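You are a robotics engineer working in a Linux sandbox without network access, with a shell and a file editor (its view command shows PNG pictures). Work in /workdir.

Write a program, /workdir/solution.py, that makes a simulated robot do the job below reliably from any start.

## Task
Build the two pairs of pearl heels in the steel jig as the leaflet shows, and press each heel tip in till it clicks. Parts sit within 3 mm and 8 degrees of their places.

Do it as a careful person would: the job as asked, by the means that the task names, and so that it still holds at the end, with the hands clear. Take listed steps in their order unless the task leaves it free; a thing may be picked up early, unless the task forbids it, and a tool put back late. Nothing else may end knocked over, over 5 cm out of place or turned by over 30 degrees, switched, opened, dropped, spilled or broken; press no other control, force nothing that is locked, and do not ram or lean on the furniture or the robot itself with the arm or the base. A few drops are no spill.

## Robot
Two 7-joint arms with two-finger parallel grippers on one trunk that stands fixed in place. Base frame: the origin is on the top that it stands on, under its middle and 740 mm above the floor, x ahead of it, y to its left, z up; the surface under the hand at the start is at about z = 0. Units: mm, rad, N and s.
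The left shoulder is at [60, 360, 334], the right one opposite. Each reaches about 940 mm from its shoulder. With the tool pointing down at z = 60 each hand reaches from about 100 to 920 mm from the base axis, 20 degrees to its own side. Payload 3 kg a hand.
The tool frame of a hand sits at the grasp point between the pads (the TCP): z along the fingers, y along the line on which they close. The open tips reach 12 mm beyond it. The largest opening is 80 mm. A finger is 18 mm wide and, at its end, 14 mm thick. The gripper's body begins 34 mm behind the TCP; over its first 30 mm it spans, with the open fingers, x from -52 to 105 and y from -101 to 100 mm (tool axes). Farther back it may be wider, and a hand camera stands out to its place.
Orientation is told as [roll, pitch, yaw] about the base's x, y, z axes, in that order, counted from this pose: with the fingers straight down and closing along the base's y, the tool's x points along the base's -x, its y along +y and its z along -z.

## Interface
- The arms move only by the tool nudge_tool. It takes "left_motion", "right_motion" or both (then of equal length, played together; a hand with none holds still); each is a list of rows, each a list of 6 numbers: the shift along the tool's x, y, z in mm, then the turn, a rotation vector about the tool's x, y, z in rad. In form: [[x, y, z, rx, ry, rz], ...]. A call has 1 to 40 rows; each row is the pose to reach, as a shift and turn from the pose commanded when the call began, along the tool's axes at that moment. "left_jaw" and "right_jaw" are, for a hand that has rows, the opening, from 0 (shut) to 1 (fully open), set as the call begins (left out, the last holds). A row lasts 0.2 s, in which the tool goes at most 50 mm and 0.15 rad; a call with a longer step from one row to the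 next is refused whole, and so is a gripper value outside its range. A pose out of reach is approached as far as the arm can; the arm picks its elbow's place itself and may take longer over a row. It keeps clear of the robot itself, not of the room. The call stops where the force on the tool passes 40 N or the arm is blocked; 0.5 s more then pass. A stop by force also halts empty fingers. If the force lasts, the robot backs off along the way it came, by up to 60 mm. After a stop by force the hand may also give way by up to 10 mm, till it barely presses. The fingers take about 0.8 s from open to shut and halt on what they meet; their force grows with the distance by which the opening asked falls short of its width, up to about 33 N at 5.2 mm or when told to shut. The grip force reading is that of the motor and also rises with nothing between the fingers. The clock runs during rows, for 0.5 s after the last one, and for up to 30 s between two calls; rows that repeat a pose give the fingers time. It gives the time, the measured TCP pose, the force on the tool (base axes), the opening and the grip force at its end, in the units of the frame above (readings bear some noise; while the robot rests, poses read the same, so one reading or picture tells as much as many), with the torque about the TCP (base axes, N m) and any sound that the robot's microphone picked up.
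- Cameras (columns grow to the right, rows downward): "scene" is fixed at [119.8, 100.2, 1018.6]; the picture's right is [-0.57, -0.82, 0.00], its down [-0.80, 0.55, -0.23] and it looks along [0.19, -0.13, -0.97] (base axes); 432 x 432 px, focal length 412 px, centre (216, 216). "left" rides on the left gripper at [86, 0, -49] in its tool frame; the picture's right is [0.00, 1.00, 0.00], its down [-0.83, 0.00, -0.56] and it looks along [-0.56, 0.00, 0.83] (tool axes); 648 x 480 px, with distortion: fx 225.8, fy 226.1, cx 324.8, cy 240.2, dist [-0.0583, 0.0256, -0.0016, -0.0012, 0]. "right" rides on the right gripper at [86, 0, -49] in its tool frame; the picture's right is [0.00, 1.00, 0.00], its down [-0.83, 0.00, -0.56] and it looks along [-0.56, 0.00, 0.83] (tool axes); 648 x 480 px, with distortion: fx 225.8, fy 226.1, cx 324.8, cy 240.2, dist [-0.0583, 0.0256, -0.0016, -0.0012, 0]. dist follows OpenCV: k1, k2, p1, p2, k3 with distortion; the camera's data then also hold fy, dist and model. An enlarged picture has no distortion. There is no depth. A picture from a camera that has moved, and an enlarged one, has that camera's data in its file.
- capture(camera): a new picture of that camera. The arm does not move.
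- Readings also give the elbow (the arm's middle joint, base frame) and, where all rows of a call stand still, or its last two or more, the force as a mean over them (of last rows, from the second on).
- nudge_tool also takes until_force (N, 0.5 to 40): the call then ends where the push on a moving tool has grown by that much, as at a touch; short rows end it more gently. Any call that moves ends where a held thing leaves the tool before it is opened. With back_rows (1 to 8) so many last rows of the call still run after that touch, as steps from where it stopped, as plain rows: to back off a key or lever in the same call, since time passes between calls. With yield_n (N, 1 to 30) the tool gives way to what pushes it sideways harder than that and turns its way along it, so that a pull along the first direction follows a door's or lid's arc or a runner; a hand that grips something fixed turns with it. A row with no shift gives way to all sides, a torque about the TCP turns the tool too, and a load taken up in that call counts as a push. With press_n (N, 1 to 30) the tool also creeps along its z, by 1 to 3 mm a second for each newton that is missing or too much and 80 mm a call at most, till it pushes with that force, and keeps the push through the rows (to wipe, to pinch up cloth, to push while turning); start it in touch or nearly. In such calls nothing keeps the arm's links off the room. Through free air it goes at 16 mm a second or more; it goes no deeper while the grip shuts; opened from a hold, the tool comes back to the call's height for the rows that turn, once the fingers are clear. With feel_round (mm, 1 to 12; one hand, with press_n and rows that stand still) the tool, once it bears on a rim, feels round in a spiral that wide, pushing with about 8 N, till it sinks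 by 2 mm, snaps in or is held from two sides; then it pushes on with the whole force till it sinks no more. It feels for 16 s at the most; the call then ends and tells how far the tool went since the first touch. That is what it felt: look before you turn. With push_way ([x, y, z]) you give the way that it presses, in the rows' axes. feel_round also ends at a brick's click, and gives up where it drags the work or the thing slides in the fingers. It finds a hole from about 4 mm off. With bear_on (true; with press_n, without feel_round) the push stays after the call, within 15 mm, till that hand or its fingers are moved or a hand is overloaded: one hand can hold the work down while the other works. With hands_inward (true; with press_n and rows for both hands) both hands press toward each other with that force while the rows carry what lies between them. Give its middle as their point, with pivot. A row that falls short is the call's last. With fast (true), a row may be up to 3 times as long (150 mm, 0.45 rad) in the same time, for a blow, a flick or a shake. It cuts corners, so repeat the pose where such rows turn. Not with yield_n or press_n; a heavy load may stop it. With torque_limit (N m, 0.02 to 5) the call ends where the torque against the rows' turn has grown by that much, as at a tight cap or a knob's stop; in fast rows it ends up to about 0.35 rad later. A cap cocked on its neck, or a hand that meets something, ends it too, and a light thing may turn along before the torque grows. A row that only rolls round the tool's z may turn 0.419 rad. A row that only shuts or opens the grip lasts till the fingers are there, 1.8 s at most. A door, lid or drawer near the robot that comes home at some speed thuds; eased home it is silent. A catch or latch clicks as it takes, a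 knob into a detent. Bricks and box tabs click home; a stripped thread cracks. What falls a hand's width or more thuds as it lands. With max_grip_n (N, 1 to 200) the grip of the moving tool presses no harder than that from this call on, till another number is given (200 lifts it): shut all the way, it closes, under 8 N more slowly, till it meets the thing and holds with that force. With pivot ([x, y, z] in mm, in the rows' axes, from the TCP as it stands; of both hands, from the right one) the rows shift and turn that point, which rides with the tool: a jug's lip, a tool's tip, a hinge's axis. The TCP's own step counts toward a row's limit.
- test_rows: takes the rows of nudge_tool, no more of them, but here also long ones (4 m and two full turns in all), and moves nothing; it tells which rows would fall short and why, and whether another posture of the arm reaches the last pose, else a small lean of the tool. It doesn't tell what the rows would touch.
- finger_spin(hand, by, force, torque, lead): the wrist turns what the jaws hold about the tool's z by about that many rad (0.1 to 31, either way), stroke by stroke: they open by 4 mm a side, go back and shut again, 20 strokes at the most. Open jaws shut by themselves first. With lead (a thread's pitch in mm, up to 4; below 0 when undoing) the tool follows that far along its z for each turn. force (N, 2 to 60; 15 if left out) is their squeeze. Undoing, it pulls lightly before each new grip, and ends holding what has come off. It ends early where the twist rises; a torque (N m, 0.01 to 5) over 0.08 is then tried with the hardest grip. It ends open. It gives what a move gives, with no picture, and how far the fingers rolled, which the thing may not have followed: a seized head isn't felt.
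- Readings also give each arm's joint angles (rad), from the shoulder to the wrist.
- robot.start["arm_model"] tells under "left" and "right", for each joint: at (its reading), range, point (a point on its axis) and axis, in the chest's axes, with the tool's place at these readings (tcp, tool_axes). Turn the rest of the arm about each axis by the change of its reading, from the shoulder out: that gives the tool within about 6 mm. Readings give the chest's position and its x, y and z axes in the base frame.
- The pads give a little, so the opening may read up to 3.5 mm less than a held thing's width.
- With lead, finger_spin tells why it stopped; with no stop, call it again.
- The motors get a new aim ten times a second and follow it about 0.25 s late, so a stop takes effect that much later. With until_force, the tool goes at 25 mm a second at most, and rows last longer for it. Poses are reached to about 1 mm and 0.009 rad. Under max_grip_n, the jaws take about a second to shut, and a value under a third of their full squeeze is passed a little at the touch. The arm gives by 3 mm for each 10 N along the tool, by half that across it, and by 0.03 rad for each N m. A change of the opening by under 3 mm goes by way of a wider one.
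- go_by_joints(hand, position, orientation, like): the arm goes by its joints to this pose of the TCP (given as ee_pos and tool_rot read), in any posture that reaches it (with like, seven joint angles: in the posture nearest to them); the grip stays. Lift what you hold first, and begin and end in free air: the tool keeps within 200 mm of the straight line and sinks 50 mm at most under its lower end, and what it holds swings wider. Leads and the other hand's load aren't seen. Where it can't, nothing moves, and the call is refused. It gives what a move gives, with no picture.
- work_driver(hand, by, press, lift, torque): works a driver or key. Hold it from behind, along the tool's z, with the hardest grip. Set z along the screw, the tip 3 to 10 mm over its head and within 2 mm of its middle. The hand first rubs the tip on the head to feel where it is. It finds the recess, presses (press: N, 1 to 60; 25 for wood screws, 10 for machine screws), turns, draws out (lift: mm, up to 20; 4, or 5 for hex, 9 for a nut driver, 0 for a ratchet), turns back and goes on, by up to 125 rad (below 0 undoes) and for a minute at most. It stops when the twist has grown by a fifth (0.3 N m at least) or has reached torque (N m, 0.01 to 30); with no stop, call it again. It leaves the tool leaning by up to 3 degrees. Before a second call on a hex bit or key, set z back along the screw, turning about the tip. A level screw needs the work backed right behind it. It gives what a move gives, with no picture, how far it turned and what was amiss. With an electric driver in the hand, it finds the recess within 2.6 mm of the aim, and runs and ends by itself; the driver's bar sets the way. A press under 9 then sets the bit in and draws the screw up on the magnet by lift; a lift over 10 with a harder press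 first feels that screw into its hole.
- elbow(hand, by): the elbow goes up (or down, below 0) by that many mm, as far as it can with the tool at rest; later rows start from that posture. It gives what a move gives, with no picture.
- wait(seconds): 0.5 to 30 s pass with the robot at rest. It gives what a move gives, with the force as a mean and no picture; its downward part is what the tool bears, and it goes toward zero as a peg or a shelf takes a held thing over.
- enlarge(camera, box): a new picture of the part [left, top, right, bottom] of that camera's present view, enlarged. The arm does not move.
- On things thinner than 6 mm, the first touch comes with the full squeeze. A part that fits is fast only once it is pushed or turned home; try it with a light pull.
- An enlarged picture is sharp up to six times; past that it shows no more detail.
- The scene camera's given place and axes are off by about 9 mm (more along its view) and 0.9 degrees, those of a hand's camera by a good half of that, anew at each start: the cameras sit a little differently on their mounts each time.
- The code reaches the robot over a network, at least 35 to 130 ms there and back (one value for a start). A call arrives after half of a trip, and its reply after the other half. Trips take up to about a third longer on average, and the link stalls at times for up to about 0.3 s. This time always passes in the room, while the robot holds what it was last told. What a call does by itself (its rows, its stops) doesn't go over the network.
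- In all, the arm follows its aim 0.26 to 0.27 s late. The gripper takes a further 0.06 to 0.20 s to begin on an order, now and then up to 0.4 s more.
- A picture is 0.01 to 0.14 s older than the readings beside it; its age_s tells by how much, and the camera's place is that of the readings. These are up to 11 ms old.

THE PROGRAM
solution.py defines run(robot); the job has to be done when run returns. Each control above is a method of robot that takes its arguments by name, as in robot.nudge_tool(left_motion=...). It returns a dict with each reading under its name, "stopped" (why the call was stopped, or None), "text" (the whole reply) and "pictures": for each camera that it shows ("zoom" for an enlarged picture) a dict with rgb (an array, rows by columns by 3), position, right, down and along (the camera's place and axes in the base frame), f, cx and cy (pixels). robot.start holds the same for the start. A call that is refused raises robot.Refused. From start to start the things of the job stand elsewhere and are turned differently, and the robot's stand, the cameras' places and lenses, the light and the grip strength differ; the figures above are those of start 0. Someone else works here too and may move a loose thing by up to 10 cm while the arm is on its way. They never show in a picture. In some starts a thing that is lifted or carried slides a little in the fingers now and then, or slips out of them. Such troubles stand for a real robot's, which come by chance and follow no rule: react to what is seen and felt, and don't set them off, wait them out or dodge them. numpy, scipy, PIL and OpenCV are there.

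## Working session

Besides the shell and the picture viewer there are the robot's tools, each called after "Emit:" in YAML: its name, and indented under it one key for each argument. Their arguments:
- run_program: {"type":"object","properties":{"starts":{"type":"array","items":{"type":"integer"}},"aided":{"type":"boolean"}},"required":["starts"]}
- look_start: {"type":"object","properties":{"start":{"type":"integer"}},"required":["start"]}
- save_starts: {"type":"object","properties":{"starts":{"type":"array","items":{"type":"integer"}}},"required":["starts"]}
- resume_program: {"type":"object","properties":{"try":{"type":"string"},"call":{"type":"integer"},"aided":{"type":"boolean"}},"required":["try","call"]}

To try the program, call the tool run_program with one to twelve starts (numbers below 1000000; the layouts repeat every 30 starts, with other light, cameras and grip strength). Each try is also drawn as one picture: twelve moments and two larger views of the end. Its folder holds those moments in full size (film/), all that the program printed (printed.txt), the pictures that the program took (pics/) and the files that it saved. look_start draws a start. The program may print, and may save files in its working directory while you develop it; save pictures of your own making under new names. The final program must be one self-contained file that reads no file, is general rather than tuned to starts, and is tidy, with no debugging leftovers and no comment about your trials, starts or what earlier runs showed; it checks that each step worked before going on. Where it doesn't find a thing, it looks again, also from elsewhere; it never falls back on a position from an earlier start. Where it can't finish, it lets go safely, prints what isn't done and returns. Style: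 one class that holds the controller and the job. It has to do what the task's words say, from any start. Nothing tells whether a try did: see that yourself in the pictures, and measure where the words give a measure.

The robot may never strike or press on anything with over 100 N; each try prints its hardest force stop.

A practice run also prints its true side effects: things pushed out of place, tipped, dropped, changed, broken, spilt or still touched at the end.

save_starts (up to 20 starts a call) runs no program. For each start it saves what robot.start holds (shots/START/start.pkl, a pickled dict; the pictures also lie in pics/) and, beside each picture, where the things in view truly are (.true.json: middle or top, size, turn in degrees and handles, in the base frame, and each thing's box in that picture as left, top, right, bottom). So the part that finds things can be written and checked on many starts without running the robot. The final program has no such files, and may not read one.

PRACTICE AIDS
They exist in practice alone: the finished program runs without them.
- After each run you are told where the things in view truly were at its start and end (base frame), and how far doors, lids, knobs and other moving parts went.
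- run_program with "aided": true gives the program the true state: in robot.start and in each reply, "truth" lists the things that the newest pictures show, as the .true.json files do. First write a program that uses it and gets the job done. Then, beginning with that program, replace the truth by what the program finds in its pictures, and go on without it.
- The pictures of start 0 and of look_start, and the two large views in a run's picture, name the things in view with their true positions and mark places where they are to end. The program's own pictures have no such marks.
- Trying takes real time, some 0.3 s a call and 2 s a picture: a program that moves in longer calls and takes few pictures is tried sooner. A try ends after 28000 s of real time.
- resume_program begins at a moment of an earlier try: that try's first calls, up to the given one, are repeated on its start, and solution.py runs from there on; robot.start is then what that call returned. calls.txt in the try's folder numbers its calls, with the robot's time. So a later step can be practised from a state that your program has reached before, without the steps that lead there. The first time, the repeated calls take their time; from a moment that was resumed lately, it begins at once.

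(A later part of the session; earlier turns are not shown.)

```bash
cd /workdir; cat src/50_core.py
```

```text
class Setback(Exception):
    """A step did not work as planned."""


class HeelBuilder:
    """Controls both arms and does the job."""

    def __init__(self, robot):
        self.robot, self.reading = robot, robot.start
        self.troubles = (Setback, robot.Refused, ValueError)
        chest = frame(self.reading['chest position'], np.transpose(self.reading['chest axes']))
        self.arms = {hand: make_arm(self.reading['arm_model'][hand], chest) for hand in HANDS}
        self.columns = np.vstack([np.c_[arm.centre, arm.radius][arm.link == 0] for arm in self.arms.values()])
        self.aim = {hand: self.tool(hand) for hand in HANDS}
        self.lens = {hand: self.reading['pictures'][hand] for hand in HANDS}
        self.mount = {hand: inverse(self.tool(hand)) @ camera_pose(self.lens[hand]) for hand in HANDS}
        self.mat = {}
        self.jig = None
        self.things = []
        self.blemishes = []
        self.barred = {hand: [] for hand in HANDS}
        self.held = None
        self.hand = None
        self.steps = leaflet_steps()

    # ------------------------------------------------------------ readings and moves

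    def tool(self, hand):
        return frame(self.reading[f'{hand}_ee_pos'], tool_axes(*self.reading[f'{hand}_tool_rot']))

    def joints(self, hand):
        return np.array(self.reading[f'{hand}_joint angles'], float)

    def opening(self, hand):
        return float(self.reading[f'{hand}_width'])

    def rows(self, hand, poses):
        steps = inverse(self.aim[hand]) @ poses
        return np.c_[steps[:, :3, 3], turn_vector(steps[:, :3, :3])].tolist()

    def note(self, hand, reading, aim):
        """Take in the reply to a move. Returns why it stopped early, or None."""
        self.reading = reading
        self.aim[hand] = self.tool(hand) if reading['stopped'] else aim
        if self.held and abs(self.opening(self.hand) - self.held.width) > 3:
            self.held.width, self.held.grip_known = self.opening(self.hand), False
            raise Setback(f'the {self.held.kind} has slipped')
        if 'leant on' in reading['text'] or 'blocked' in (reading['stopped'] or ''):
            self.barred[hand].append(aim)
            raise Setback(f'the {hand} arm met something')
        return reading['stopped']

    def nudge(self, hand, poses, opening=None, **options):
        """Run the tool through the poses. Returns why it stopped early, or None."""
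        if opening is not None:
            options[f'{hand}_jaw'] = float(np.clip(opening / WIDE_OPEN, 0, 1))
        for first in range(0, len(poses), 40):
            chunk = np.array(poses[first:first + 40])
            reading = self.robot.nudge_tool(**{f'{hand}_motion': self.rows(hand, chunk)}, **options)
            if self.note(hand, reading, chunk[-1]):
                return reading['stopped']
        return None

    def glide(self, hand, goal, stride=25.0, opening=None, **options):
        """Move the tool in a straight line, `stride` mm a row."""
        return self.nudge(hand, line_of_poses(self.aim[hand], goal, stride), opening, **options)

    def bear_down(self, hand, poses, force, **options):
        """Run the tool through the poses while it pushes downward with that force."""
        self.nudge(hand, poses, press_n=force, push_way=(-UP @ self.aim[hand][:3, :3]).tolist(), **options)
        self.aim[hand] = self.tool(hand)

    def approach(self, hand, tool, way, distances, key=(0, 0, 0)):
        """Close in on a pose in short steps. Returns the aim that makes up for the arm's error at a key point."""
        errors = []
        for distance in distances:
            aim = shifted(tool, -np.mean(errors, 0)) if errors else tool
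            if self.glide(hand, shifted(aim, way * distance), 2.5 if errors else 5, until_force=8):
                break
            errors.append((self.tool(hand) - self.aim[hand])[:3] @ np.r_[key, 1])
        if not errors:
            raise Setback('the hand met something on its way down')
        return shifted(tool, -np.mean(errors[-3:], 0))

    def rise(self, hand, height=150.0):
        """Draw the hand up to that height, out of whatever it is in. Empty fingers then open, to clear the view."""
        start, way = self.aim[hand], way_up(self.aim[hand])
        length = (height - start[2, 3]) / way[2]
        if length > 1:
            rises = np.minimum(np.r_[3, 8, np.arange(16, length + 20, 20)], length)
            self.nudge(hand, [shifted(start, way * rise) for rise in rises])
        if not self.held and self.opening(hand) < WIDE_OPEN - 5:
            self.set_fingers(hand, WIDE_OPEN)

    def set_fingers(self, hand, opening):
        return self.nudge(hand, [self.aim[hand]], opening)

    def reaches(self, hand, poses):
        """Whether the arm could follow straight lines through these poses."""
        reply = self.robot.test_rows(**{f'{hand}_motion': self.rows(hand, np.array(poses))})
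        return f'{hand} hand would fall short' not in reply['text']

    # ------------------------------------------------------------ postures and routes

    def kit_solids(self, without=None):
        things = [thing for thing in self.things if thing is not without and thing is not self.held]
        return fixtures(self.jig) + [solid for thing in things for solid in solids_of(thing.kind, thing.pose)]

    def solids(self):
        return self.kit_solids() + surroundings(self.jig)

    def robot_gaps(self, hand, joints, other_joints=None):
        """For each posture, the smallest gap of the arm to itself, the trunk and the other arm."""
        other = HANDS[hand == 'left']
        centres, radii, links = robot_balls(self.arms[hand], joints)
        other_joints = self.joints(other) if other_joints is None else other_joints
        others, other_radii, _ = robot_balls(self.arms[other], other_joints)
        fixed, fixed_radii = np.vstack([others[0], TRUNK_BALLS[:, :3]]), np.r_[other_radii, TRUNK_BALLS[:, 3]]
        moving, outer, inner = links >= 2, links >= 6, links <= 2
        return np.minimum(ball_gaps(centres[:, moving], radii[moving], fixed, fixed_radii),
                          ball_gaps(centres[:, outer], radii[outer], centres[:, inner], radii[inner]))

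    def hand_gaps(self, tools, opening):
        """For each tool pose, the smallest gap of the hand and its load to the room and to wherever parts may lie."""
        balls = np.vstack([HAND_BALLS, finger_balls(opening)])
        if self.held:
            load = balls_of(self.held.kind)
            balls = np.vstack([balls, np.c_[carry(self.held.grip, load[:, :3]), load[:, 3]]])
        bench = box(self.jig, (-400, -540, 0), (200, 540, 70))
        return room_gaps(self.solids() + [bench], carry(tools, balls[:, :3]), balls[:, 3])

    def arm_gaps(self, hand, joints):
        arm = self.arms[hand]
        return room_gaps(self.solids(), arm_balls(arm, joints)[0][:, arm.link >= 3], arm.radius[arm.link >= 3])

    def postures(self, hand, tools, other_joints=None, lift=None):
        """The best joint angles for each tool pose, and their cost; it is infinite where none is clear.

        With `lift`, the angles are those of the pose shifted by it, and both poses have to be clear.
        """
        arm, count = self.arms[hand], len(tools)
        best, costs = np.zeros((count, 7)), np.full(count, np.inf)
        stages = [tools] if lift is None else [tools, shifted(tools, lift)]
        in_reach = np.linalg.norm(tools[:, :3, 3] - WRIST * tools[:, :3, 2] - arm.points[1], axis=1) < 800
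        for swivel in (0.0, 0.8, -0.8):
            left = np.flatnonzero((costs > 0.4) & in_reach)
            if not len(left):
                break
            joints, cost = joint_seeds(arm, tools[left], swivel), 0
            for stage in stages:
                joints, solved = solve_joints(arm, stage[left], joints)
                gaps = np.minimum(self.robot_gaps(hand, joints, other_joints), self.arm_gaps(hand, joints) - 15)
                effort = strain(arm, joints) + 6 * np.maximum(1 - gaps / 40, 0) ** 2
                cost = np.maximum(cost, np.where(solved & (gaps > LEAST_GAP), effort, np.inf))
            better = cost < costs[left]
            best[left[better]], costs[left[better]] = joints[better], cost[better]
        for pose in self.barred[hand]:
            alike = np.einsum('nij,ij->n', tools[:, :3, :3], pose[:3, :3]) > 1 + 2 * np.cos(0.4)
            near = np.linalg.norm((tools - pose)[:, :3, 3] * (1, 1, 0.35), axis=1) < 45
            costs[near] += np.where(alike[near], np.inf, 0.8)
        return best, costs

    def stays_clear(self, hand, poses):
        """Whether the arm, from its present posture on, can follow straight lines through these poses untouched."""
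        marks, joints = [self.aim[hand], *poses], [self.joints(hand)]
        for pose in np.vstack([line_of_poses(a, b, 30) for a, b in zip(marks, marks[1:])]):
            joints += [solve_joints(self.arms[hand], pose[None], joints[-1:], margin=0.02)[0][0]]
        gaps = self.robot_gaps(hand, np.array(joints))
        return gaps.min() > min(gaps[0], LEAST_GAP) - 3 and self.reaches(hand, poses)

    def route(self, hand, goal):
        """Postures that lead to the goal's by clear, straight moves of the joints; None where there is no way."""
        arm, start, opening = self.arms[hand], self.joints(hand), self.opening(hand)

        def gaps(joints):
            room = np.minimum(self.hand_gaps(tool_pose(arm, joints), opening), self.arm_gaps(hand, joints))
            return np.c_[room, self.robot_gaps(hand, joints)]

        wanted = np.minimum(gaps(np.array([start, goal])).min(0) - 3, (25, 20))
        nodes = np.array([start, goal])
        if (gaps(joint_line(arm, start, goal)) < wanted).any():
            vias = via_postures(arm, start, goal)
            nodes = np.vstack([nodes, vias[(gaps(vias) > wanted + 5).all(1)]])
        spans = joint_distance(nodes[:, None], nodes) + 0.3
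        queue, came_from, checks = [(0.0, 0.0, 0, 0)], {}, 0
        while queue and checks < 400:
            _, cost, node, parent = heapq.heappop(queue)
            if node in came_from:
                continue
            checks += 1
            if node and len(nodes) > 2 and (gaps(joint_line(arm, nodes[parent], nodes[node])) < wanted).any():
                continue
            came_from[node] = parent
            if node == 1:
                path = [1]
                while path[0]:
                    path.insert(0, came_from[path[0]])
                return [joints for a, b in zip(path, path[1:]) for joints in short_legs(arm, nodes[a], nodes[b])]
            for other in set(range(len(nodes))) - set(came_from):
                total = cost + spans[node, other]
                heapq.heappush(queue, (total + 1.5 * spans[other, 1], total, other, node))
        return None

    def swing_to(self, hand, joints, pose):
        """Move the joints straight to a posture with that tool pose. Tells whether the arm got there.

        Near the other arm such a move may be refused; the tool is then led along the same way.
        """
        angles = Rotation.from_matrix(pose[:3, :3] @ TOOL_DOWN).as_euler('xyz')
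        try:
            reading = self.robot.go_by_joints(hand=hand, position=pose[:3, 3].tolist(), orientation=angles.tolist(),
                                              like=joints.tolist())
            return self.note(hand, reading, pose) is None
        except self.robot.Refused:
            arm = self.arms[hand]
            marks = [self.aim[hand], *tool_pose(arm, np.linspace(self.joints(hand), joints, 9)[1:-1]), pose]
            if not self.stays_clear(hand, marks[1:]):
                return False
            stopped = self.nudge(hand, np.vstack([line_of_poses(a, b, 25) for a, b in zip(marks, marks[1:])]))
            return not stopped and np.linalg.norm((self.tool(hand) - pose)[:3, 3]) < 6

    def travel(self, hand, joints, goal=None):
        """Go through free air to a posture; `goal` is the exact tool pose wanted there. Tells whether it got there."""
        legs = self.route(hand, joints)
        if legs is None:
            return False
        poses = tool_pose(self.arms[hand], np.array(legs))
        if goal is not None:
            poses[-1] = goal
        return all(self.swing_to(hand, leg, pose) for leg, pose in zip(legs, poses))

    def travel_to_best(self, hand, tools, costs):
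        """Go to the cheapest of these tool poses that can be reached. Returns its index, or None."""
        joints, effort = self.postures(hand, tools)
        costs = costs + effort + 0.15 * joint_distance(joints, self.joints(hand))
        costs[self.hand_gaps(tools, self.opening(hand)) < 15] = np.inf
        for k in np.argsort(costs)[:5]:
            if np.isfinite(costs[k]):
                if self.travel(hand, joints[k], tools[k]):
                    return k
                self.barred[hand].append(tools[k])
        return None

    def use(self, hand):
        """Make way for a hand: park the other arm, high and leaning back."""
        other = HANDS[hand == 'left']
        if abs(self.joints(other) - PARKED).max() > 0.3 and not self.travel(other, PARKED):
            raise Setback(f'the {other} arm cannot be parked')
        self.hand = hand

    # ------------------------------------------------------------ sight

    def look(self, hand, point, radius):
        """An enlarged picture of the hand's camera that shows `radius` mm round a point."""
        lens, tool = self.lens[hand], self.tool(hand)
        rows, columns = lens['rgb'].shape[:2]
        local = carry(inverse(tool @ self.mount[hand]), np.array([point], float))[0]
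        depth = max(local[2], 10)
        slope = local[:2] / depth
        square = min(slope @ slope, 2.0)
        distortion = 1 + lens['dist'][0] * square + lens['dist'][1] * square ** 2
        middle = (lens['cx'], lens['cy']) + lens['f'] * slope * distortion
        size = np.array([columns, rows])
        half = size * np.clip(lens['f'] * radius * np.sqrt(1 + square) / depth / rows, 1 / 12, 0.45)
        middle = np.clip(middle, half, size - half)
        bounds = np.r_[middle - half, middle + half].astype(int).tolist()
        picture = self.robot.enlarge(camera=hand, box=bounds)['pictures']['zoom']
        return make_view(picture, tool @ self.mount[hand], tool, self.opening(hand))

    def stand_over(self, hand, point, distance, side=UP, yaw=None, spread=0.35):
        """Bring the hand's camera to that distance from a point, on the given side of it or near that side."""
        sides = sphere_directions(400)
        sides = np.vstack([unit(side), sides[angle_between(sides, side) < spread]])
        yaws = np.arange(12) * np.pi / 6 if yaw is None else yaw + np.array([0, -0.3, 0.3])
        tools = np.array([viewing_pose(self.mount[hand], point, one * distance, angle)
                          for one in sides for angle in yaws])
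        costs = np.repeat(3 * angle_between(sides, side), len(yaws)) + 0.8 * angle_between(tools[:, :3, 2], -UP) ** 2
        return self.travel_to_best(hand, tools, costs) is not None

    def calibrate(self, hand):
        """Find how the hand's camera sits on the tool, and the jig's exact pose."""
        heading = np.arctan2(*(self.jig[:3, 3] - self.arms[hand].base)[1::-1])
        views, seen_at = [], []
        for y, yaw, side in CALIBRATION_VIEWS:
            point = carry(self.jig, np.array([(0, y, POCKET_RIM)]))[0]
            if self.stand_over(hand, point, 200, turn(UP * heading) @ side, heading + yaw, 0.3):
                view = self.look(hand, point * 0.4 + (self.jig[:3, 3] + UP * POCKET_RIM) * 0.6, 125)
                pose = locate_jig(view)
                if pose is not None:
                    views.append(view)
                    seen_at.append(pose)
        if len(views) >= 3:
            mount, jig = rough_calibration(views, seen_at, self.mount[hand])
            mount, jig, quality = fine_calibration(views, mount, jig, (2.5, 1.5, 0.8, 0.5, 0.4))
            if quality > 0.6:
                self.mount[hand], self.jig, self.mat[hand] = mount, jig, mat_colour(views)
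```

Emit:
run_program:
  starts: [15,18,5,17]

```text
start 15: the program ran to its end; ended at 1211 s after 965 calls; force stops 0; side effects: none; picture: runs/031_start15/film.png
truly, at the start (base frame, mm): keeper plate middle [466.0, 4.0, 25.0], turned -90.0 degrees; pink heel block middle [481.0, 289.0, 39.0], turned 120.0 degrees; gold crystal ring middle [46.0, -216.0, 4.0], turned 23.0 degrees; white pearl middle [267.0, 380.0, 22.0], turned 30.0 degrees; pink heel block middle [314.0, -365.0, 39.0], turned -141.0 degrees; gold crystal ring middle [130.0, 163.0, 4.0], turned -38.0 degrees; white pearl middle [107.0, 43.0, 15.0], turned 46.0 degrees; silver heel block middle [490.0, -249.0, 39.0], turned 175.0 degrees; silver crystal ring middle [187.0, 321.0, 13.0], turned 6.0 degrees; grey pearl middle [207.0, -284.0, 22.0], turned -166.0 degrees; silver heel block middle [436.0, 420.0, 39.0], turned -130.0 degrees; grey pearl middle [234.0, 172.0, 22.0], turned 93.0 degrees; heel tip middle [220.0, -172.0, 21.0], turned 59.0 degrees; heel tip middle [177.0, -266.0, 12.0], turned -61.0 degrees; heel tip middle [160.0, -127.0, 12.0], turned -95.0 degrees; heel tip middle [199.0, -15.0, 21.0], turned 87.0 degrees
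truly, at the end (base frame, mm): keeper plate middle [351.0, 4.0, 38.0], turned -90.0 degrees; pink heel block middle [354.0, 91.0, 49.0], turned -88.0 degrees; gold crystal ring middle [351.0, 34.0, 49.0], turned -19.0 degrees; white pearl middle [351.0, 91.0, 66.0], turned 107.0 degrees; pink heel block middle [353.0, 33.0, 49.0], turned -92.0 degrees; gold crystal ring middle [352.0, 91.0, 49.0], turned 23.0 degrees; white pearl middle [351.0, 34.0, 66.0], turned -47.0 degrees; silver heel block middle [353.0, -25.0, 49.0], turned -90.0 degrees; silver crystal ring middle [351.0, -83.0, 75.0], turned 51.0 degrees; grey pearl middle [351.0, -83.0, 58.0], turned 132.0 degrees; silver heel block middle [354.0, -83.0, 49.0], turned -89.0 degrees; silver crystal ring middle [352.0, -25.0, 75.0], turned 26.0 degrees; grey pearl middle [351.0, -25.0, 58.0], turned 59.0 degrees; heel tip middle [351.0, 33.0, 80.0], turned 94.0 degrees; heel tip middle [351.0, -83.0, 80.0], turned -70.0 degrees; heel tip middle [351.0, -25.0, 80.0], turned -72.0 degrees
Setback: the white pearl is not as it seemed.
Setback: the left hand does not get there that way.
Both pairs of heels are built, and all four tips are pressed home.

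start 18: the program ran to its end; ended at 902 s after 790 calls; force stops 0; side effects: none; picture: runs/031_start18/film.png
truly, at the start (base frame, mm): keeper plate middle [466.0, 104.0, 25.0], turned -90.0 degrees; pink heel block middle [405.0, 457.0, 39.0], turned -85.0 degrees; gold crystal ring middle [460.0, -123.0, 13.0], turned -151.0 degrees; white pearl middle [330.0, 488.0, 22.0], turned 162.0 degrees; gold crystal ring middle [290.0, 430.0, 13.0], turned -147.0 degrees; silver heel block middle [130.0, -124.0, 30.0], turned -112.0 degrees; silver crystal ring middle [192.0, 219.0, 13.0], turned -141.0 degrees; grey pearl middle [112.0, 0.0, 13.0], turned 152.0 degrees; silver heel block middle [490.0, 457.0, 39.0], turned 116.0 degrees; silver crystal ring middle [252.0, -24.0, 13.0], turned -107.0 degrees; grey pearl middle [456.0, 354.0, 22.0], turned -29.0 degrees; heel tip middle [464.0, 306.0, 21.0], turned -126.0 degrees; heel tip middle [402.0, 237.0, 21.0], turned 152.0 degrees; heel tip middle [271.0, 374.0, 21.0], turned -77.0 degrees; heel tip middle [193.0, -56.0, 21.0], turned 41.0 degrees; heel leaflet middle [620.0, 90.0, 133.0], turned -90.0 degrees
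truly, at the end (base frame, mm): keeper plate middle [351.0, 104.0, 38.0], turned -90.0 degrees; pink heel block middle [353.0, 191.0, 49.0], turned -90.0 degrees; gold crystal ring middle [351.0, 191.0, 49.0], turned -66.0 degrees; white pearl middle [351.0, 133.0, 66.0], turned 95.0 degrees; pink heel block middle [353.0, 134.0, 49.0], turned -90.0 degrees; gold crystal ring middle [351.0, 133.0, 49.0], turned -178.0 degrees; white pearl middle [352.0, 191.0, 66.0], turned -68.0 degrees; silver heel block middle [354.0, 17.0, 49.0], turned -91.0 degrees; silver crystal ring middle [351.0, 18.0, 75.0], turned -171.0 degrees; grey pearl middle [351.0, 17.0, 58.0], turned 121.0 degrees; silver heel block middle [353.0, 75.0, 49.0], turned -90.0 degrees; silver crystal ring middle [352.0, 75.0, 75.0], turned -90.0 degrees; grey pearl middle [352.0, 75.0, 58.0], turned -73.0 degrees; heel tip middle [351.0, 191.0, 80.0], turned -109.0 degrees; heel tip middle [351.0, 134.0, 80.0], turned 154.0 degrees; heel tip middle [351.0, 75.0, 80.0], turned 3.0 degrees
Setback: the left hand does not get there that way.
Setback: the pearl has slipped.
Both pairs of heels are built, and all four tips are pressed home.

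start 5: the program ran to its end; ended at 952 s after 805 calls; force stops 0; side effects: none; picture: runs/031_start5/film.png
truly, at the start (base frame, mm): keeper plate middle [466.0, 4.0, 25.0], turned -90.0 degrees; pink heel block middle [442.0, 270.0, 39.0], turned -135.0 degrees; gold crystal ring middle [465.0, -317.0, 13.0], turned -159.0 degrees; white pearl middle [156.0, -29.0, 13.0], turned 118.0 degrees; pink heel block middle [254.0, -359.0, 39.0], turned 59.0 degrees; gold crystal ring middle [512.0, 248.0, 13.0], turned 48.0 degrees; white pearl middle [100.0, 38.0, 15.0], turned -58.0 degrees; silver heel block middle [161.0, -210.0, 35.0], turned 24.0 degrees; silver crystal ring middle [186.0, 217.0, 13.0], turned -87.0 degrees; grey pearl middle [461.0, -229.0, 22.0], turned 150.0 degrees; silver heel block middle [192.0, 263.0, 39.0], turned -12.0 degrees; silver crystal ring middle [335.0, -236.0, 13.0], turned -143.0 degrees; grey pearl middle [220.0, 366.0, 22.0], turned 159.0 degrees; heel tip middle [192.0, -118.0, 21.0], turned -68.0 degrees; heel tip middle [170.0, 156.0, 12.0], turned 60.0 degrees; heel tip middle [246.0, -141.0, 21.0], turned 0.0 degrees
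truly, at the end (base frame, mm): keeper plate middle [351.0, 4.0, 38.0], turned -90.0 degrees; pink heel block middle [354.0, 91.0, 49.0], turned -89.0 degrees; gold crystal ring middle [352.0, 91.0, 49.0], turned -113.0 degrees; white pearl middle [351.0, 33.0, 66.0], turned -133.0 degrees; pink heel block middle [353.0, 33.0, 49.0], turned -90.0 degrees; gold crystal ring middle [351.0, 33.0, 49.0], turned 48.0 degrees; white pearl middle [351.0, 91.0, 66.0], turned 44.0 degrees; silver heel block middle [354.0, -25.0, 49.0], turned -91.0 degrees; silver crystal ring middle [351.0, -26.0, 75.0], turned -26.0 degrees; grey pearl middle [351.0, -26.0, 58.0], turned -179.0 degrees; silver heel block middle [354.0, -83.0, 49.0], turned -90.0 degrees; silver crystal ring middle [351.0, -83.0, 75.0], turned -128.0 degrees; grey pearl middle [351.0, -83.0, 58.0], turned -142.0 degrees; heel tip middle [351.0, 33.0, 80.0], turned -33.0 degrees; heel tip middle [351.0, -83.0, 80.0], turned 30.0 degrees; heel tip middle [351.0, 91.0, 80.0], turned 47.0 degrees
Setback: the white pearl is no longer there.
Setback: the white pearl has moved.
Both pairs of heels are built, and all four tips are pressed home.

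start 17: the program ran to its end; ended at 978 s after 830 calls; force stops 0; side effects: none; picture: runs/031_start17/film.png
truly, at the start (base frame, mm): keeper plate middle [466.0, 4.0, 25.0], turned -90.0 degrees; pink heel block middle [278.0, 331.0, 39.0], turned 53.0 degrees; gold crystal ring middle [328.0, -281.0, 13.0], turned 69.0 degrees; white pearl middle [224.0, 164.0, 22.0], turned -115.0 degrees; pink heel block middle [280.0, -372.0, 39.0], turned 62.0 degrees; gold crystal ring middle [134.0, -8.0, 4.0], turned 169.0 degrees; white pearl middle [122.0, -238.0, 13.0], turned 28.0 degrees; silver heel block middle [125.0, -99.0, 30.0], turned 91.0 degrees; silver crystal ring middle [486.0, 327.0, 13.0], turned -158.0 degrees; grey pearl middle [472.0, -207.0, 22.0], turned 70.0 degrees; silver heel block middle [433.0, 318.0, 39.0], turned 6.0 degrees; silver crystal ring middle [362.0, -208.0, 13.0], turned 93.0 degrees; grey pearl middle [111.0, 157.0, 13.0], turned 39.0 degrees; heel tip middle [199.0, 371.0, 21.0], turned 57.0 degrees; heel tip middle [185.0, 28.0, 21.0], turned 1.0 degrees; heel tip middle [182.0, -17.0, 21.0], turned 36.0 degrees
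truly, at the end (base frame, mm): keeper plate middle [352.0, 4.0, 38.0], turned -90.0 degrees; pink heel block middle [353.0, 91.0, 49.0], turned -91.0 degrees; gold crystal ring middle [351.0, 91.0, 49.0], turned 84.0 degrees; white pearl middle [351.0, 91.0, 66.0], turned -130.0 degrees; pink heel block middle [353.0, 33.0, 49.0], turned -90.0 degrees; gold crystal ring middle [351.0, 33.0, 49.0], turned 157.0 degrees; white pearl middle [351.0, 33.0, 66.0], turned 149.0 degrees; silver heel block middle [354.0, -83.0, 49.0], turned -89.0 degrees; silver crystal ring middle [352.0, -83.0, 75.0], turned 149.0 degrees; grey pearl middle [351.0, -25.0, 58.0], turned 68.0 degrees; silver heel block middle [354.0, -25.0, 49.0], turned -90.0 degrees; silver crystal ring middle [351.0, -25.0, 75.0], turned 109.0 degrees; grey pearl middle [351.0, -83.0, 58.0], turned 99.0 degrees; heel tip middle [351.0, -83.0, 80.0], turned 105.0 degrees; heel tip middle [352.0, -25.0, 80.0], turned -5.0 degrees; heel tip middle [351.0, 33.0, 80.0], turned 49.0 degrees
Setback: the ring has slipped.
Setback: the tip has slipped.
Both pairs of heels are built, and all four tips are pressed home.
```

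```bash
cd /workdir; for s in 15 18 5 17; do echo == $s; grep -nE "leant|blocked|REFUSED|SETBACK" runs/031_start$s/log.txt | cut -c1-260; done
```

```text
== 15
312:SETBACK the white pearl is not as it seemed
575:SETBACK the left hand does not get there that way
== 18
253:SETBACK the left hand does not get there that way
292:SETBACK the pearl has slipped
== 5
283:SETBACK the white pearl is no longer there
292:SETBACK the white pearl has moved
== 17
366:SETBACK the ring has slipped
472:SETBACK the tip has slipped
```

View /workdir/runs/031_start15/film.png

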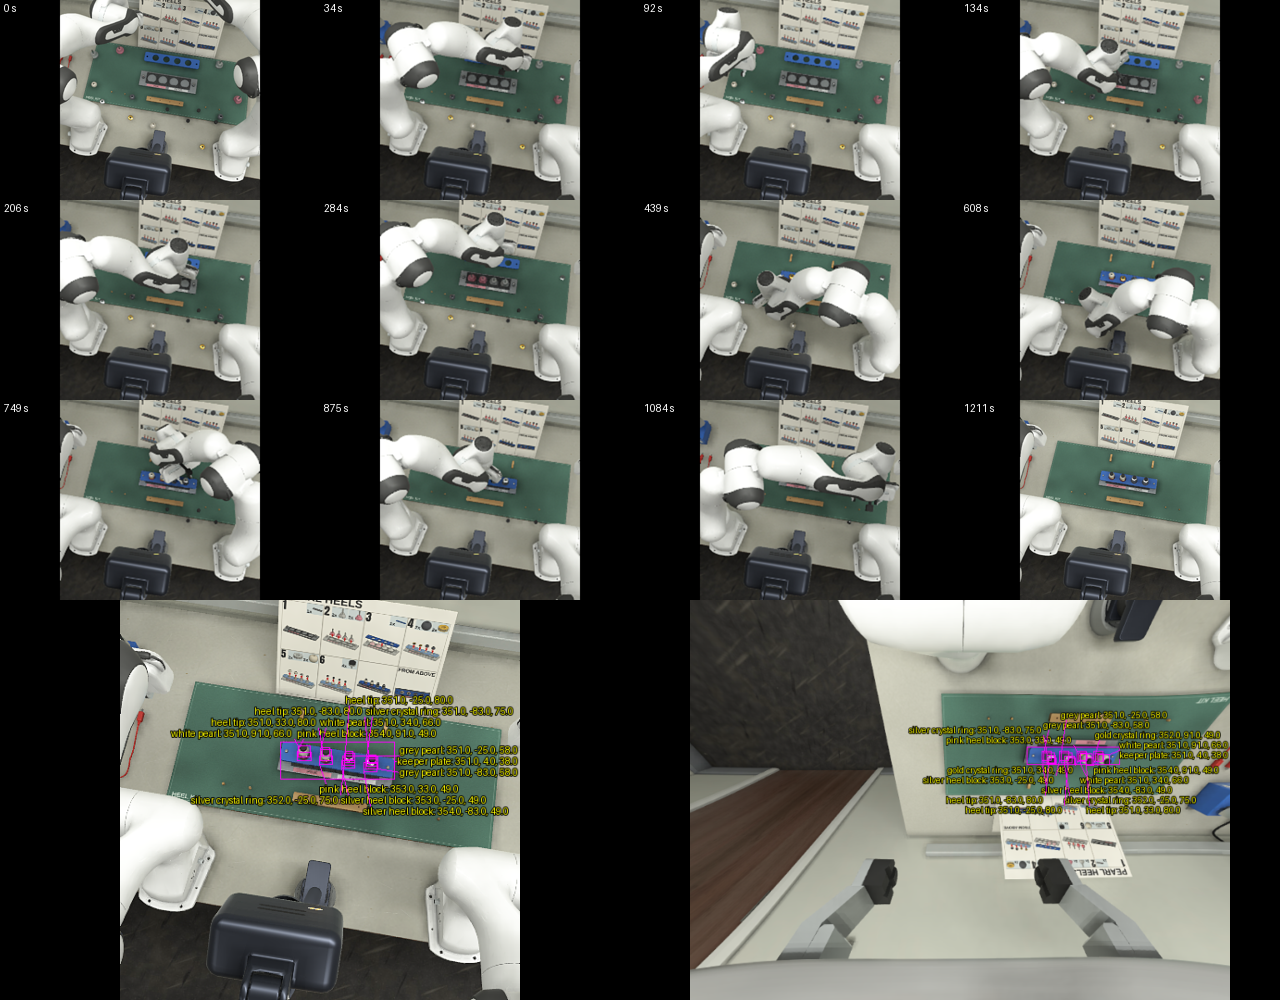

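```bash
cd /workdir; sed -n 562,580p runs/031_start15/log.txt | cut -c1-230; echo; sed -n 243,330p runs/031_start18/log.txt | cut -c1-230
```

```text
  871 nu l t 1068 [139.9, -210.8, 35.7] [0.004, -0.304, -2.62] F [-0.4, -0.5, 0.2] w 80.1 0.0 {'until_force': 8}  
  872 nu l t 1070 [140.3, -211.2, 32.4] [0.004, -0.304, -2.62] F [1.0, -0.2, 1.0] w 80.1 0.1 {'until_force': 3} stopped in row 5 (left hand): FORCE 
  873 nu l t 1076 [151.3, -169.0, 23.1] [0.007, -0.302, -2.623] F [-1.0, -1.0, 3.1] w 80.1 0.1 {'press_n': 4}  
  874 nu l t 1078 [151.2, -168.3, 148.7] [-0.002, -0.302, -2.618] F [0.4, -0.8, -0.7] w 80.1 0.1   
  875 go l t 1082 [346.0, -184.3, 238.1] [-0.278, 0.276, -0.431] F [0.8, 0.0, 1.2] w 80.1 0.2   
  876 go l t 1084 [219.0, -249.1, 273.6] [-0.005, 0.41, 0.003] F [0.0, -0.4, 0.6] w 80.1 0.0   
  880 go l t 1087 [245.3, -318.2, 264.1] [0.129, 0.513, 0.609] F [-0.3, 0.5, 0.1] w 80.1 0.0   
== CHECKPOINT 882 fetch black tip cpu 119
  883 go l t 1096 [176.1, -188.1, 125.9] [0.244, 0.239, 2.223] F [0.1, -0.1, -0.6] w 80.1 0.0   
== CHECKPOINT 886 fetch black tip cpu 121
  887 go l t 1101 [190.8, -286.2, 210.2] [-0.3, -0.302, -2.173] F [-0.3, -0.5, -0.6] w 80.1 0.0   
  888 go l t 1105 [171.5, -234.7, 129.2] [0.0, 0.719, -0.286] F [0.4, -0.5, -0.3] w 80.1 0.1   
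889 left hand would fall short: row 1 (row 1: the arm would meet the robot's body; short by 93.0 mm and 0.0 rad; no clear posture reaches the last pose from here; it does with the tool turned by [-0.192, 0.052, 0.175] rad about th
SETBACK the left hand does not get there that way
  890 nu l t 1106 [171.3, -234.7, 150.3] [-0.002, 0.717, -0.286] F [-0.8, -0.4, -0.1] w 80.1 0.0   
== CHECKPOINT 890 fetch black tip cpu 121
  891 go l t 1109 [387.6, 62.0, 452.5] [-0.072, 0.297, -0.244] F [0.1, 1.1, -0.4] w 80.1 0.2   
  892 go l t 1112 [230.2, 360.2, 559.3] [-0.002, 0.005, 0.004] F [0.0, 0.1, 0.8] w 80.1 0.0   
  893 go r t 1115 [170.3, -234.1, 128.7] [0.0, 0.81, -0.29] F [1.1, 0.4, 0.1] w 80.1 0.1   

  380 nu l t 429 [351.2, 77.0, 88.6] [0.0, 0.002, -1.309] F [0.6, -0.6, -0.7] w 28.0 42.8 {'until_force': 4.0}  
  381 nu l t 433 [351.4, 76.0, 58.5] [0.0, 0.004, -1.302] F [-0.5, -0.4, 0.6] w 28.0 42.3 {'until_force': 7} stopped in row 13 (left hand): FORCE 
  382 nu l t 434 [351.0, 76.5, 58.4] [0.0, 0.004, -1.302] F [0.8, 0.4, 0.7] w 38.9 0.1 {'left_jaw': 0.49}  
  383 nu l t 435 [348.8, 77.5, 104.1] [0.0, 0.002, -1.302] F [-0.6, 0.2, -0.6] w 38.9 0.1   
  385 nu l t 437 [351.3, 77.4, 151.0] [0.0, 0.002, -1.302] F [-0.6, -0.8, -0.5] w 38.9 0.0   
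  386 nu l t 439 [351.2, 77.3, 151.1] [0.0, 0.004, -1.302] F [-0.7, 0.7, 0.0] w 80.1 0.1 {'left_jaw': 1.0}  
== CHECKPOINT 386 done cpu 50
== CHECKPOINT 386 fetch grey pearl cpu 50
  387 go l t 442 [194.5, -66.7, 184.2] [-0.117, -0.258, -2.62] F [0.7, -0.1, 0.1] w 80.1 0.1   
  388 go l t 444 [115.5, 3.4, 126.1] [0.031, -0.265, -3.035] F [-0.4, -1.3, -0.3] w 80.1 0.1   
SETBACK the left hand does not get there that way
  389 nu l t 445 [115.3, 3.2, 150.9] [0.03, -0.265, -3.032] F [0.5, 0.0, -0.3] w 80.1 0.0   
== CHECKPOINT 389 fetch grey pearl cpu 50
  390 go l t 447 [113.9, 4.6, 126.1] [0.021, -0.279, -2.512] F [-0.1, 0.1, -0.5] w 80.1 0.1   
  395 nu l t 449 [114.6, 2.0, 125.4] [0.0, -0.265, -2.449] F [0.4, 0.2, 0.2] w 80.1 0.1   
  397 nu l t 452 [114.5, 2.7, 60.1] [0.0, -0.265, -2.45] F [0.6, -1.2, -0.7] w 43.5 0.0 {'until_force': 10, 'left_jaw': 0.55}  
  399 nu l t 454 [114.8, 2.6, 37.9] [0.0, -0.265, -2.45] F [-0.2, 0.4, 0.1] w 43.5 0.1 {'until_force': 8}  
  400 nu l t 456 [115.0, 2.5, 29.8] [0.001, -0.265, -2.45] F [-0.1, 0.1, 0.7] w 43.5 0.0 {'until_force': 8}  
  401 nu l t 457 [114.3, 2.9, 22.6] [0.0, -0.265, -2.45] F [0.2, 0.1, -0.7] w 43.5 0.1 {'until_force': 8}  
  402 nu l t 458 [114.9, 1.9, 15.5] [0.0, -0.265, -2.45] F [-0.2, -0.1, -0.5] w 43.5 0.1 {'until_force': 5}  
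  403 nu l t 459 [114.9, 1.9, 15.4] [0.0, -0.265, -2.45] F [0.7, 0.4, -0.7] w 27.9 41.5 {'left_jaw': 0.0}  
  404 nu l t 462 [115.7, 0.5, 125.3] [0.0, -0.264, -2.45] F [-0.5, 0.2, -0.2] w 27.9 41.8   
  405 go l t 465 [330.2, -66.5, 190.3] [-0.005, -0.335, -2.874] F [0.2, 0.1, 0.0] w 27.9 42.3   
  406 go l t 466 [354.6, 17.5, 124.9] [-0.002, -0.267, -2.972] F [0.5, -0.4, 0.0] w 27.9 42.2   
  410 nu l t 468 [355.6, 17.8, 124.9] [-0.035, -0.262, -2.988] F [0.5, -0.8, -1.3] w 27.9 42.3   
  412 nu l t 469 [354.6, 18.3, 109.6] [-0.035, -0.264, -2.988] F [0.3, 0.6, 0.3] w 27.9 41.9 {'until_force': 8}  
  415 nu l t 470 [354.8, 17.9, 105.7] [-0.035, -0.264, -2.987] F [-0.2, 0.9, 0.8] w 27.9 42.3 {'until_force': 8}  
  416 nu l t 471 [357.0, 17.3, 103.4] [-0.035, -0.264, -2.987] F [-1.2, 0.8, 0.5] w 27.9 42.6 {'until_force': 8}  
  417 nu l t 472 [356.9, 17.8, 100.6] [-0.035, -0.264, -2.988] F [0.5, 0.5, 0.9] w 27.9 42.6 {'until_force': 8}  
  418 nu l t 473 [356.3, 16.7, 97.9] [-0.035, -0.264, -2.987] F [0.0, 0.0, -0.6] w 27.9 42.1 {'until_force': 8}  
  419 nu l t 476 [356.4, 16.4, 88.9] [-0.035, -0.264, -2.987] F [0.3, 0.7, -0.1] w 27.9 42.2 {'until_force': 4.0}  
  420 nu l t 479 [355.3, 18.2, 60.4] [-0.035, -0.264, -2.988] F [0.1, 0.5, 0.4] w 27.9 42.2 {'until_force': 7} stopped in row 12 (left hand): FORCE 
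  421 nu l t 481 [355.3, 18.2, 60.4] [-0.035, -0.264, -2.988] F [0.4, -0.2, 0.0] w 38.8 0.1 {'left_jaw': 0.49}  
  422 nu l t 482 [355.1, 18.1, 104.8] [-0.035, -0.262, -2.987] F [-0.2, -0.9, -0.1] w 38.8 0.0   
  424 nu l t 484 [357.3, 16.5, 150.1] [-0.035, -0.264, -2.988] F [-0.2, -0.2, 0.2] w 38.8 0.2   
  425 nu l t 485 [357.4, 16.5, 150.2] [-0.029, -0.26, -2.988] F [-0.6, -0.6, 0.3] w 80.0 0.1 {'left_jaw': 1.0}  
  426 go l t 490 [336.3, 2.6, 165.7] [0.129, -0.223, -0.485] F [-0.1, -0.2, 0.2] w 80.0 0.1   
== CHECKPOINT 427 done cpu 52
== CHECKPOINT 427 fetch white pearl cpu 52
  428 go l t 494 [200.0, -216.7, 134.5] [0.004, -0.264, -1.564] F [-0.7, 0.9, 0.1] w 80.0 0.0   
  435 nu l t 497 [200.4, -217.7, 134.6] [0.003, -0.264, -1.58] F [-0.4, -1.1, -0.3] w 80.0 0.1   
  437 nu l t 500 [199.1, -217.0, 70.8] [0.004, -0.264, -1.588] F [0.1, -0.1, 0.2] w 44.3 0.0 {'until_force': 10, 'left_jaw': 0.55}  
  439 nu l t 502 [199.2, -218.4, 48.0] [0.004, -0.264, -1.588] F [0.1, -0.9, 0.0] w 44.3 0.1 {'until_force': 8}  
  440 nu l t 504 [199.7, -217.2, 38.9] [0.004, -0.264, -1.588] F [-0.7, 0.2, 0.7] w 44.3 0.2 {'until_force': 8}  
  441 nu l t 505 [200.6, -216.9, 32.0] [0.004, -0.264, -1.588] F [-0.5, -0.4, -0.4] w 44.3 0.0 {'until_force': 8}  
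  442 nu l t 506 [200.7, -216.6, 24.7] [0.004, -0.264, -1.588] F [0.1, -0.7, 0.4] w 44.3 0.1 {'until_force': 5}  
  443 nu l t 507 [200.6, -216.8, 24.8] [0.004, -0.264, -1.588] F [0.5, -0.3, 0.0] w 27.8 42.1 {'left_jaw': 0.0}  
  444 nu l t 510 [201.3, -219.5, 134.8] [0.004, -0.264, -1.588] F [0.2, 0.4, 0.2] w 27.8 41.8   
  445 go l t 514 [359.1, 43.9, 127.6] [0.012, -0.265, -2.951] F [-0.1, 0.2, 1.0] w 0.0 30.0  stopped (left hand): the held thing left the tool {'heard': 'thud'}
SETBACK the pearl has slipped
  446 nu l t 515 [357.7, 41.7, 150.1] [0.012, -0.264, -2.95] F [0.3, 0.2, 0.6] w 0.0 30.2   
  447 nu l t 516 [357.7, 41.7, 149.9] [0.012, -0.265, -2.95] F [0.1, -0.2, -0.1] w 79.6 0.1 {'left_jaw': 1.0}  
  448 go l t 520 [383.5, -9.4, 272.0] [0.007, 0.393, -1.042] F [0.4, -0.7, -1.1] w 79.6 0.0   
== CHECKPOINT 451 fetch white pearl cpu 56
  452 go l t 525 [303.0, -103.0, 135.0] [-0.003, 0.262, -0.733] F [-0.4, 0.8, 0.6] w 79.6 0.2   
  458 go l t 530 [301.9, -103.1, 134.6] [0.002, 0.267, -1.356] F [0.4, 0.0, 0.6] w 79.6 0.1   
  460 nu l t 534 [302.0, -102.7, 71.1] [0.002, 0.267, -1.356] F [-0.4, 0.2, -0.1] w 44.4 0.1 {'until_force': 10, 'left_jaw': 0.55}  
  462 nu l t 535 [300.9, -103.5, 47.6] [0.002, 0.267, -1.356] F [0.1, 1.4, -0.2] w 44.4 0.1 {'until_force': 8}  
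  463 nu l t 537 [302.7, -101.9, 38.9] [0.002, 0.266, -1.356] F [-0.3, 0.3, 0.7] w 44.4 0.1 {'until_force': 8}  
  464 nu l t 538 [303.1, -102.5, 31.5] [0.002, 0.267, -1.356] F [0.9, 0.1, 0.3] w 44.4 0.1 {'until_force': 8}  
  465 nu l t 539 [302.7, -102.8, 24.1] [0.002, 0.267, -1.356] F [-0.3, 0.0, -0.4] w 44.4 0.0 {'until_force': 5}  
  466 nu l t 540 [302.8, -102.9, 24.1] [0.002, 0.265, -1.356] F [-0.2, -0.1, 0.6] w 28.2 42.0 {'left_jaw': 0.0}  
  467 nu l t 543 [303.3, -102.2, 135.7] [0.002, 0.265, -1.356] F [0.6, 0.9, 0.1] w 28.2 41.8   
  468 go l t 545 [351.4, 191.3, 124.5] [0.005, 0.261, -0.57] F [0.0, 0.1, 0.1] w 28.2 41.3   
  472 nu l t 546 [351.6, 191.0, 124.3] [-0.019, 0.267, -0.538] F [-0.4, -0.1, 0.6] w 28.2 42.5   
  474 nu l t 548 [351.3, 190.0, 109.6] [-0.017, 0.267, -0.538] F [-0.1, 0.6, 0.1] w 28.2 42.1 {'until_force': 8}  
  477 nu l t 549 [352.0, 190.7, 105.4] [-0.017, 0.267, -0.538] F [0.5, -0.1, -1.1] w 28.2 42.5 {'until_force': 8}  
  478 nu l t 550 [351.2, 190.1, 103.2] [-0.017, 0.267, -0.538] F [0.1, 0.1, 0.2] w 28.2 41.8 {'until_force': 8}  
  479 nu l t 551 [351.4, 191.3, 100.6] [-0.017, 0.267, -0.538] F [-0.1, 0.5, 0.1] w 28.2 41.9 {'until_force': 8}  
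  480 nu l t 552 [352.1, 190.6, 98.4] [-0.017, 0.267, -0.538] F [-1.1, -0.7, -0.9] w 28.2 42.2 {'until_force': 8}  
  481 nu l t 554 [352.7, 190.5, 89.8] [-0.017, 0.267, -0.538] F [0.9, 0.1, 0.1] w 28.2 42.4 {'until_force': 4.0}  
  482 nu l t 557 [351.9, 191.2, 68.2] [-0.017, 0.267, -0.538] F [-1.2, 0.3, 2.0] w 28.2 41.7 {'until_force': 7}  
  483 nu l t 558 [351.7, 191.4, 67.2] [-0.017, 0.267, -0.538] F [-0.1, 0.1, -1.1] w 39.2 0.0 {'left_jaw': 0.49}  
  484 nu l t 560 [351.4, 191.3, 112.0] [-0.018, 0.263, -0.539] F [0.3, 0.8, -0.4] w 39.2 0.1   
  486 nu l t 561 [353.1, 191.1, 149.6] [-0.018, 0.263, -0.539] F [-0.4, -1.3, 0.4] w 39.2 0.0   
  487 nu l t 562 [352.8, 190.8, 149.4] [-0.018, 0.263, -0.538] F [0.4, -0.3, 0.7] w 79.9 0.1 {'left_jaw': 1.0}  
== CHECKPOINT 487 done cpu 60
== CHECKPOINT 487 fetch white pearl cpu 60
  488 go l t 565 [330.1, 488.7, 134.1] [0.0, 0.26, 0.545] F [0.2, -0.7, -0.3] w 79.9 0.1   
  494 nu l t 568 [329.6, 489.0, 134.1] [0.002, 0.26, 0.52] F [-0.1, -0.3, -0.1] w 79.9 0.0   
  496 nu l t 572 [330.3, 488.1, 70.3] [0.002, 0.26, 0.52] F [0.8, -0.2, -0.7] w 44.1 0.1 {'until_force': 10, 'left_jaw': 0.55}  
  498 nu l t 573 [330.3, 489.5, 47.6] [0.002, 0.26, 0.52] F [-0.6, -0.1, -0.1] w 44.1 0.1 {'until_force': 8}  
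  499 nu l t 575 [330.7, 487.7, 38.8] [0.002, 0.258, 0.52] F [0.8, 0.0, 0.4] w 44.1 0.1 {'until_force': 8}  
  500 nu l t 576 [330.1, 488.4, 31.8] [0.002, 0.26, 0.52] F [0.0, -0.2, -0.5] w 44.1 0.1 {'until_force': 8}  
  501 nu l t 578 [330.7, 487.6, 25.0] [0.002, 0.26, 0.52] F [0.0, -0.5, -0.4] w 44.1 0.1 {'until_force': 5}  
  502 nu l t 579 [330.6, 487.7, 24.9] [0.002, 0.26, 0.52] F [0.2, 0.3, -0.4] w 28.1 41.8 {'left_jaw': 0.0}  
  503 nu l t 581 [329.3, 488.5, 135.3] [0.002, 0.26, 0.52] F [-0.1, -0.6, 0.4] w 28.1 41.7   
  504 go l t 584 [350.9, 132.8, 125.4] [0.006, 0.258, -0.527] F [-0.1, -0.6, -0.3] w 28.1 42.0   
```

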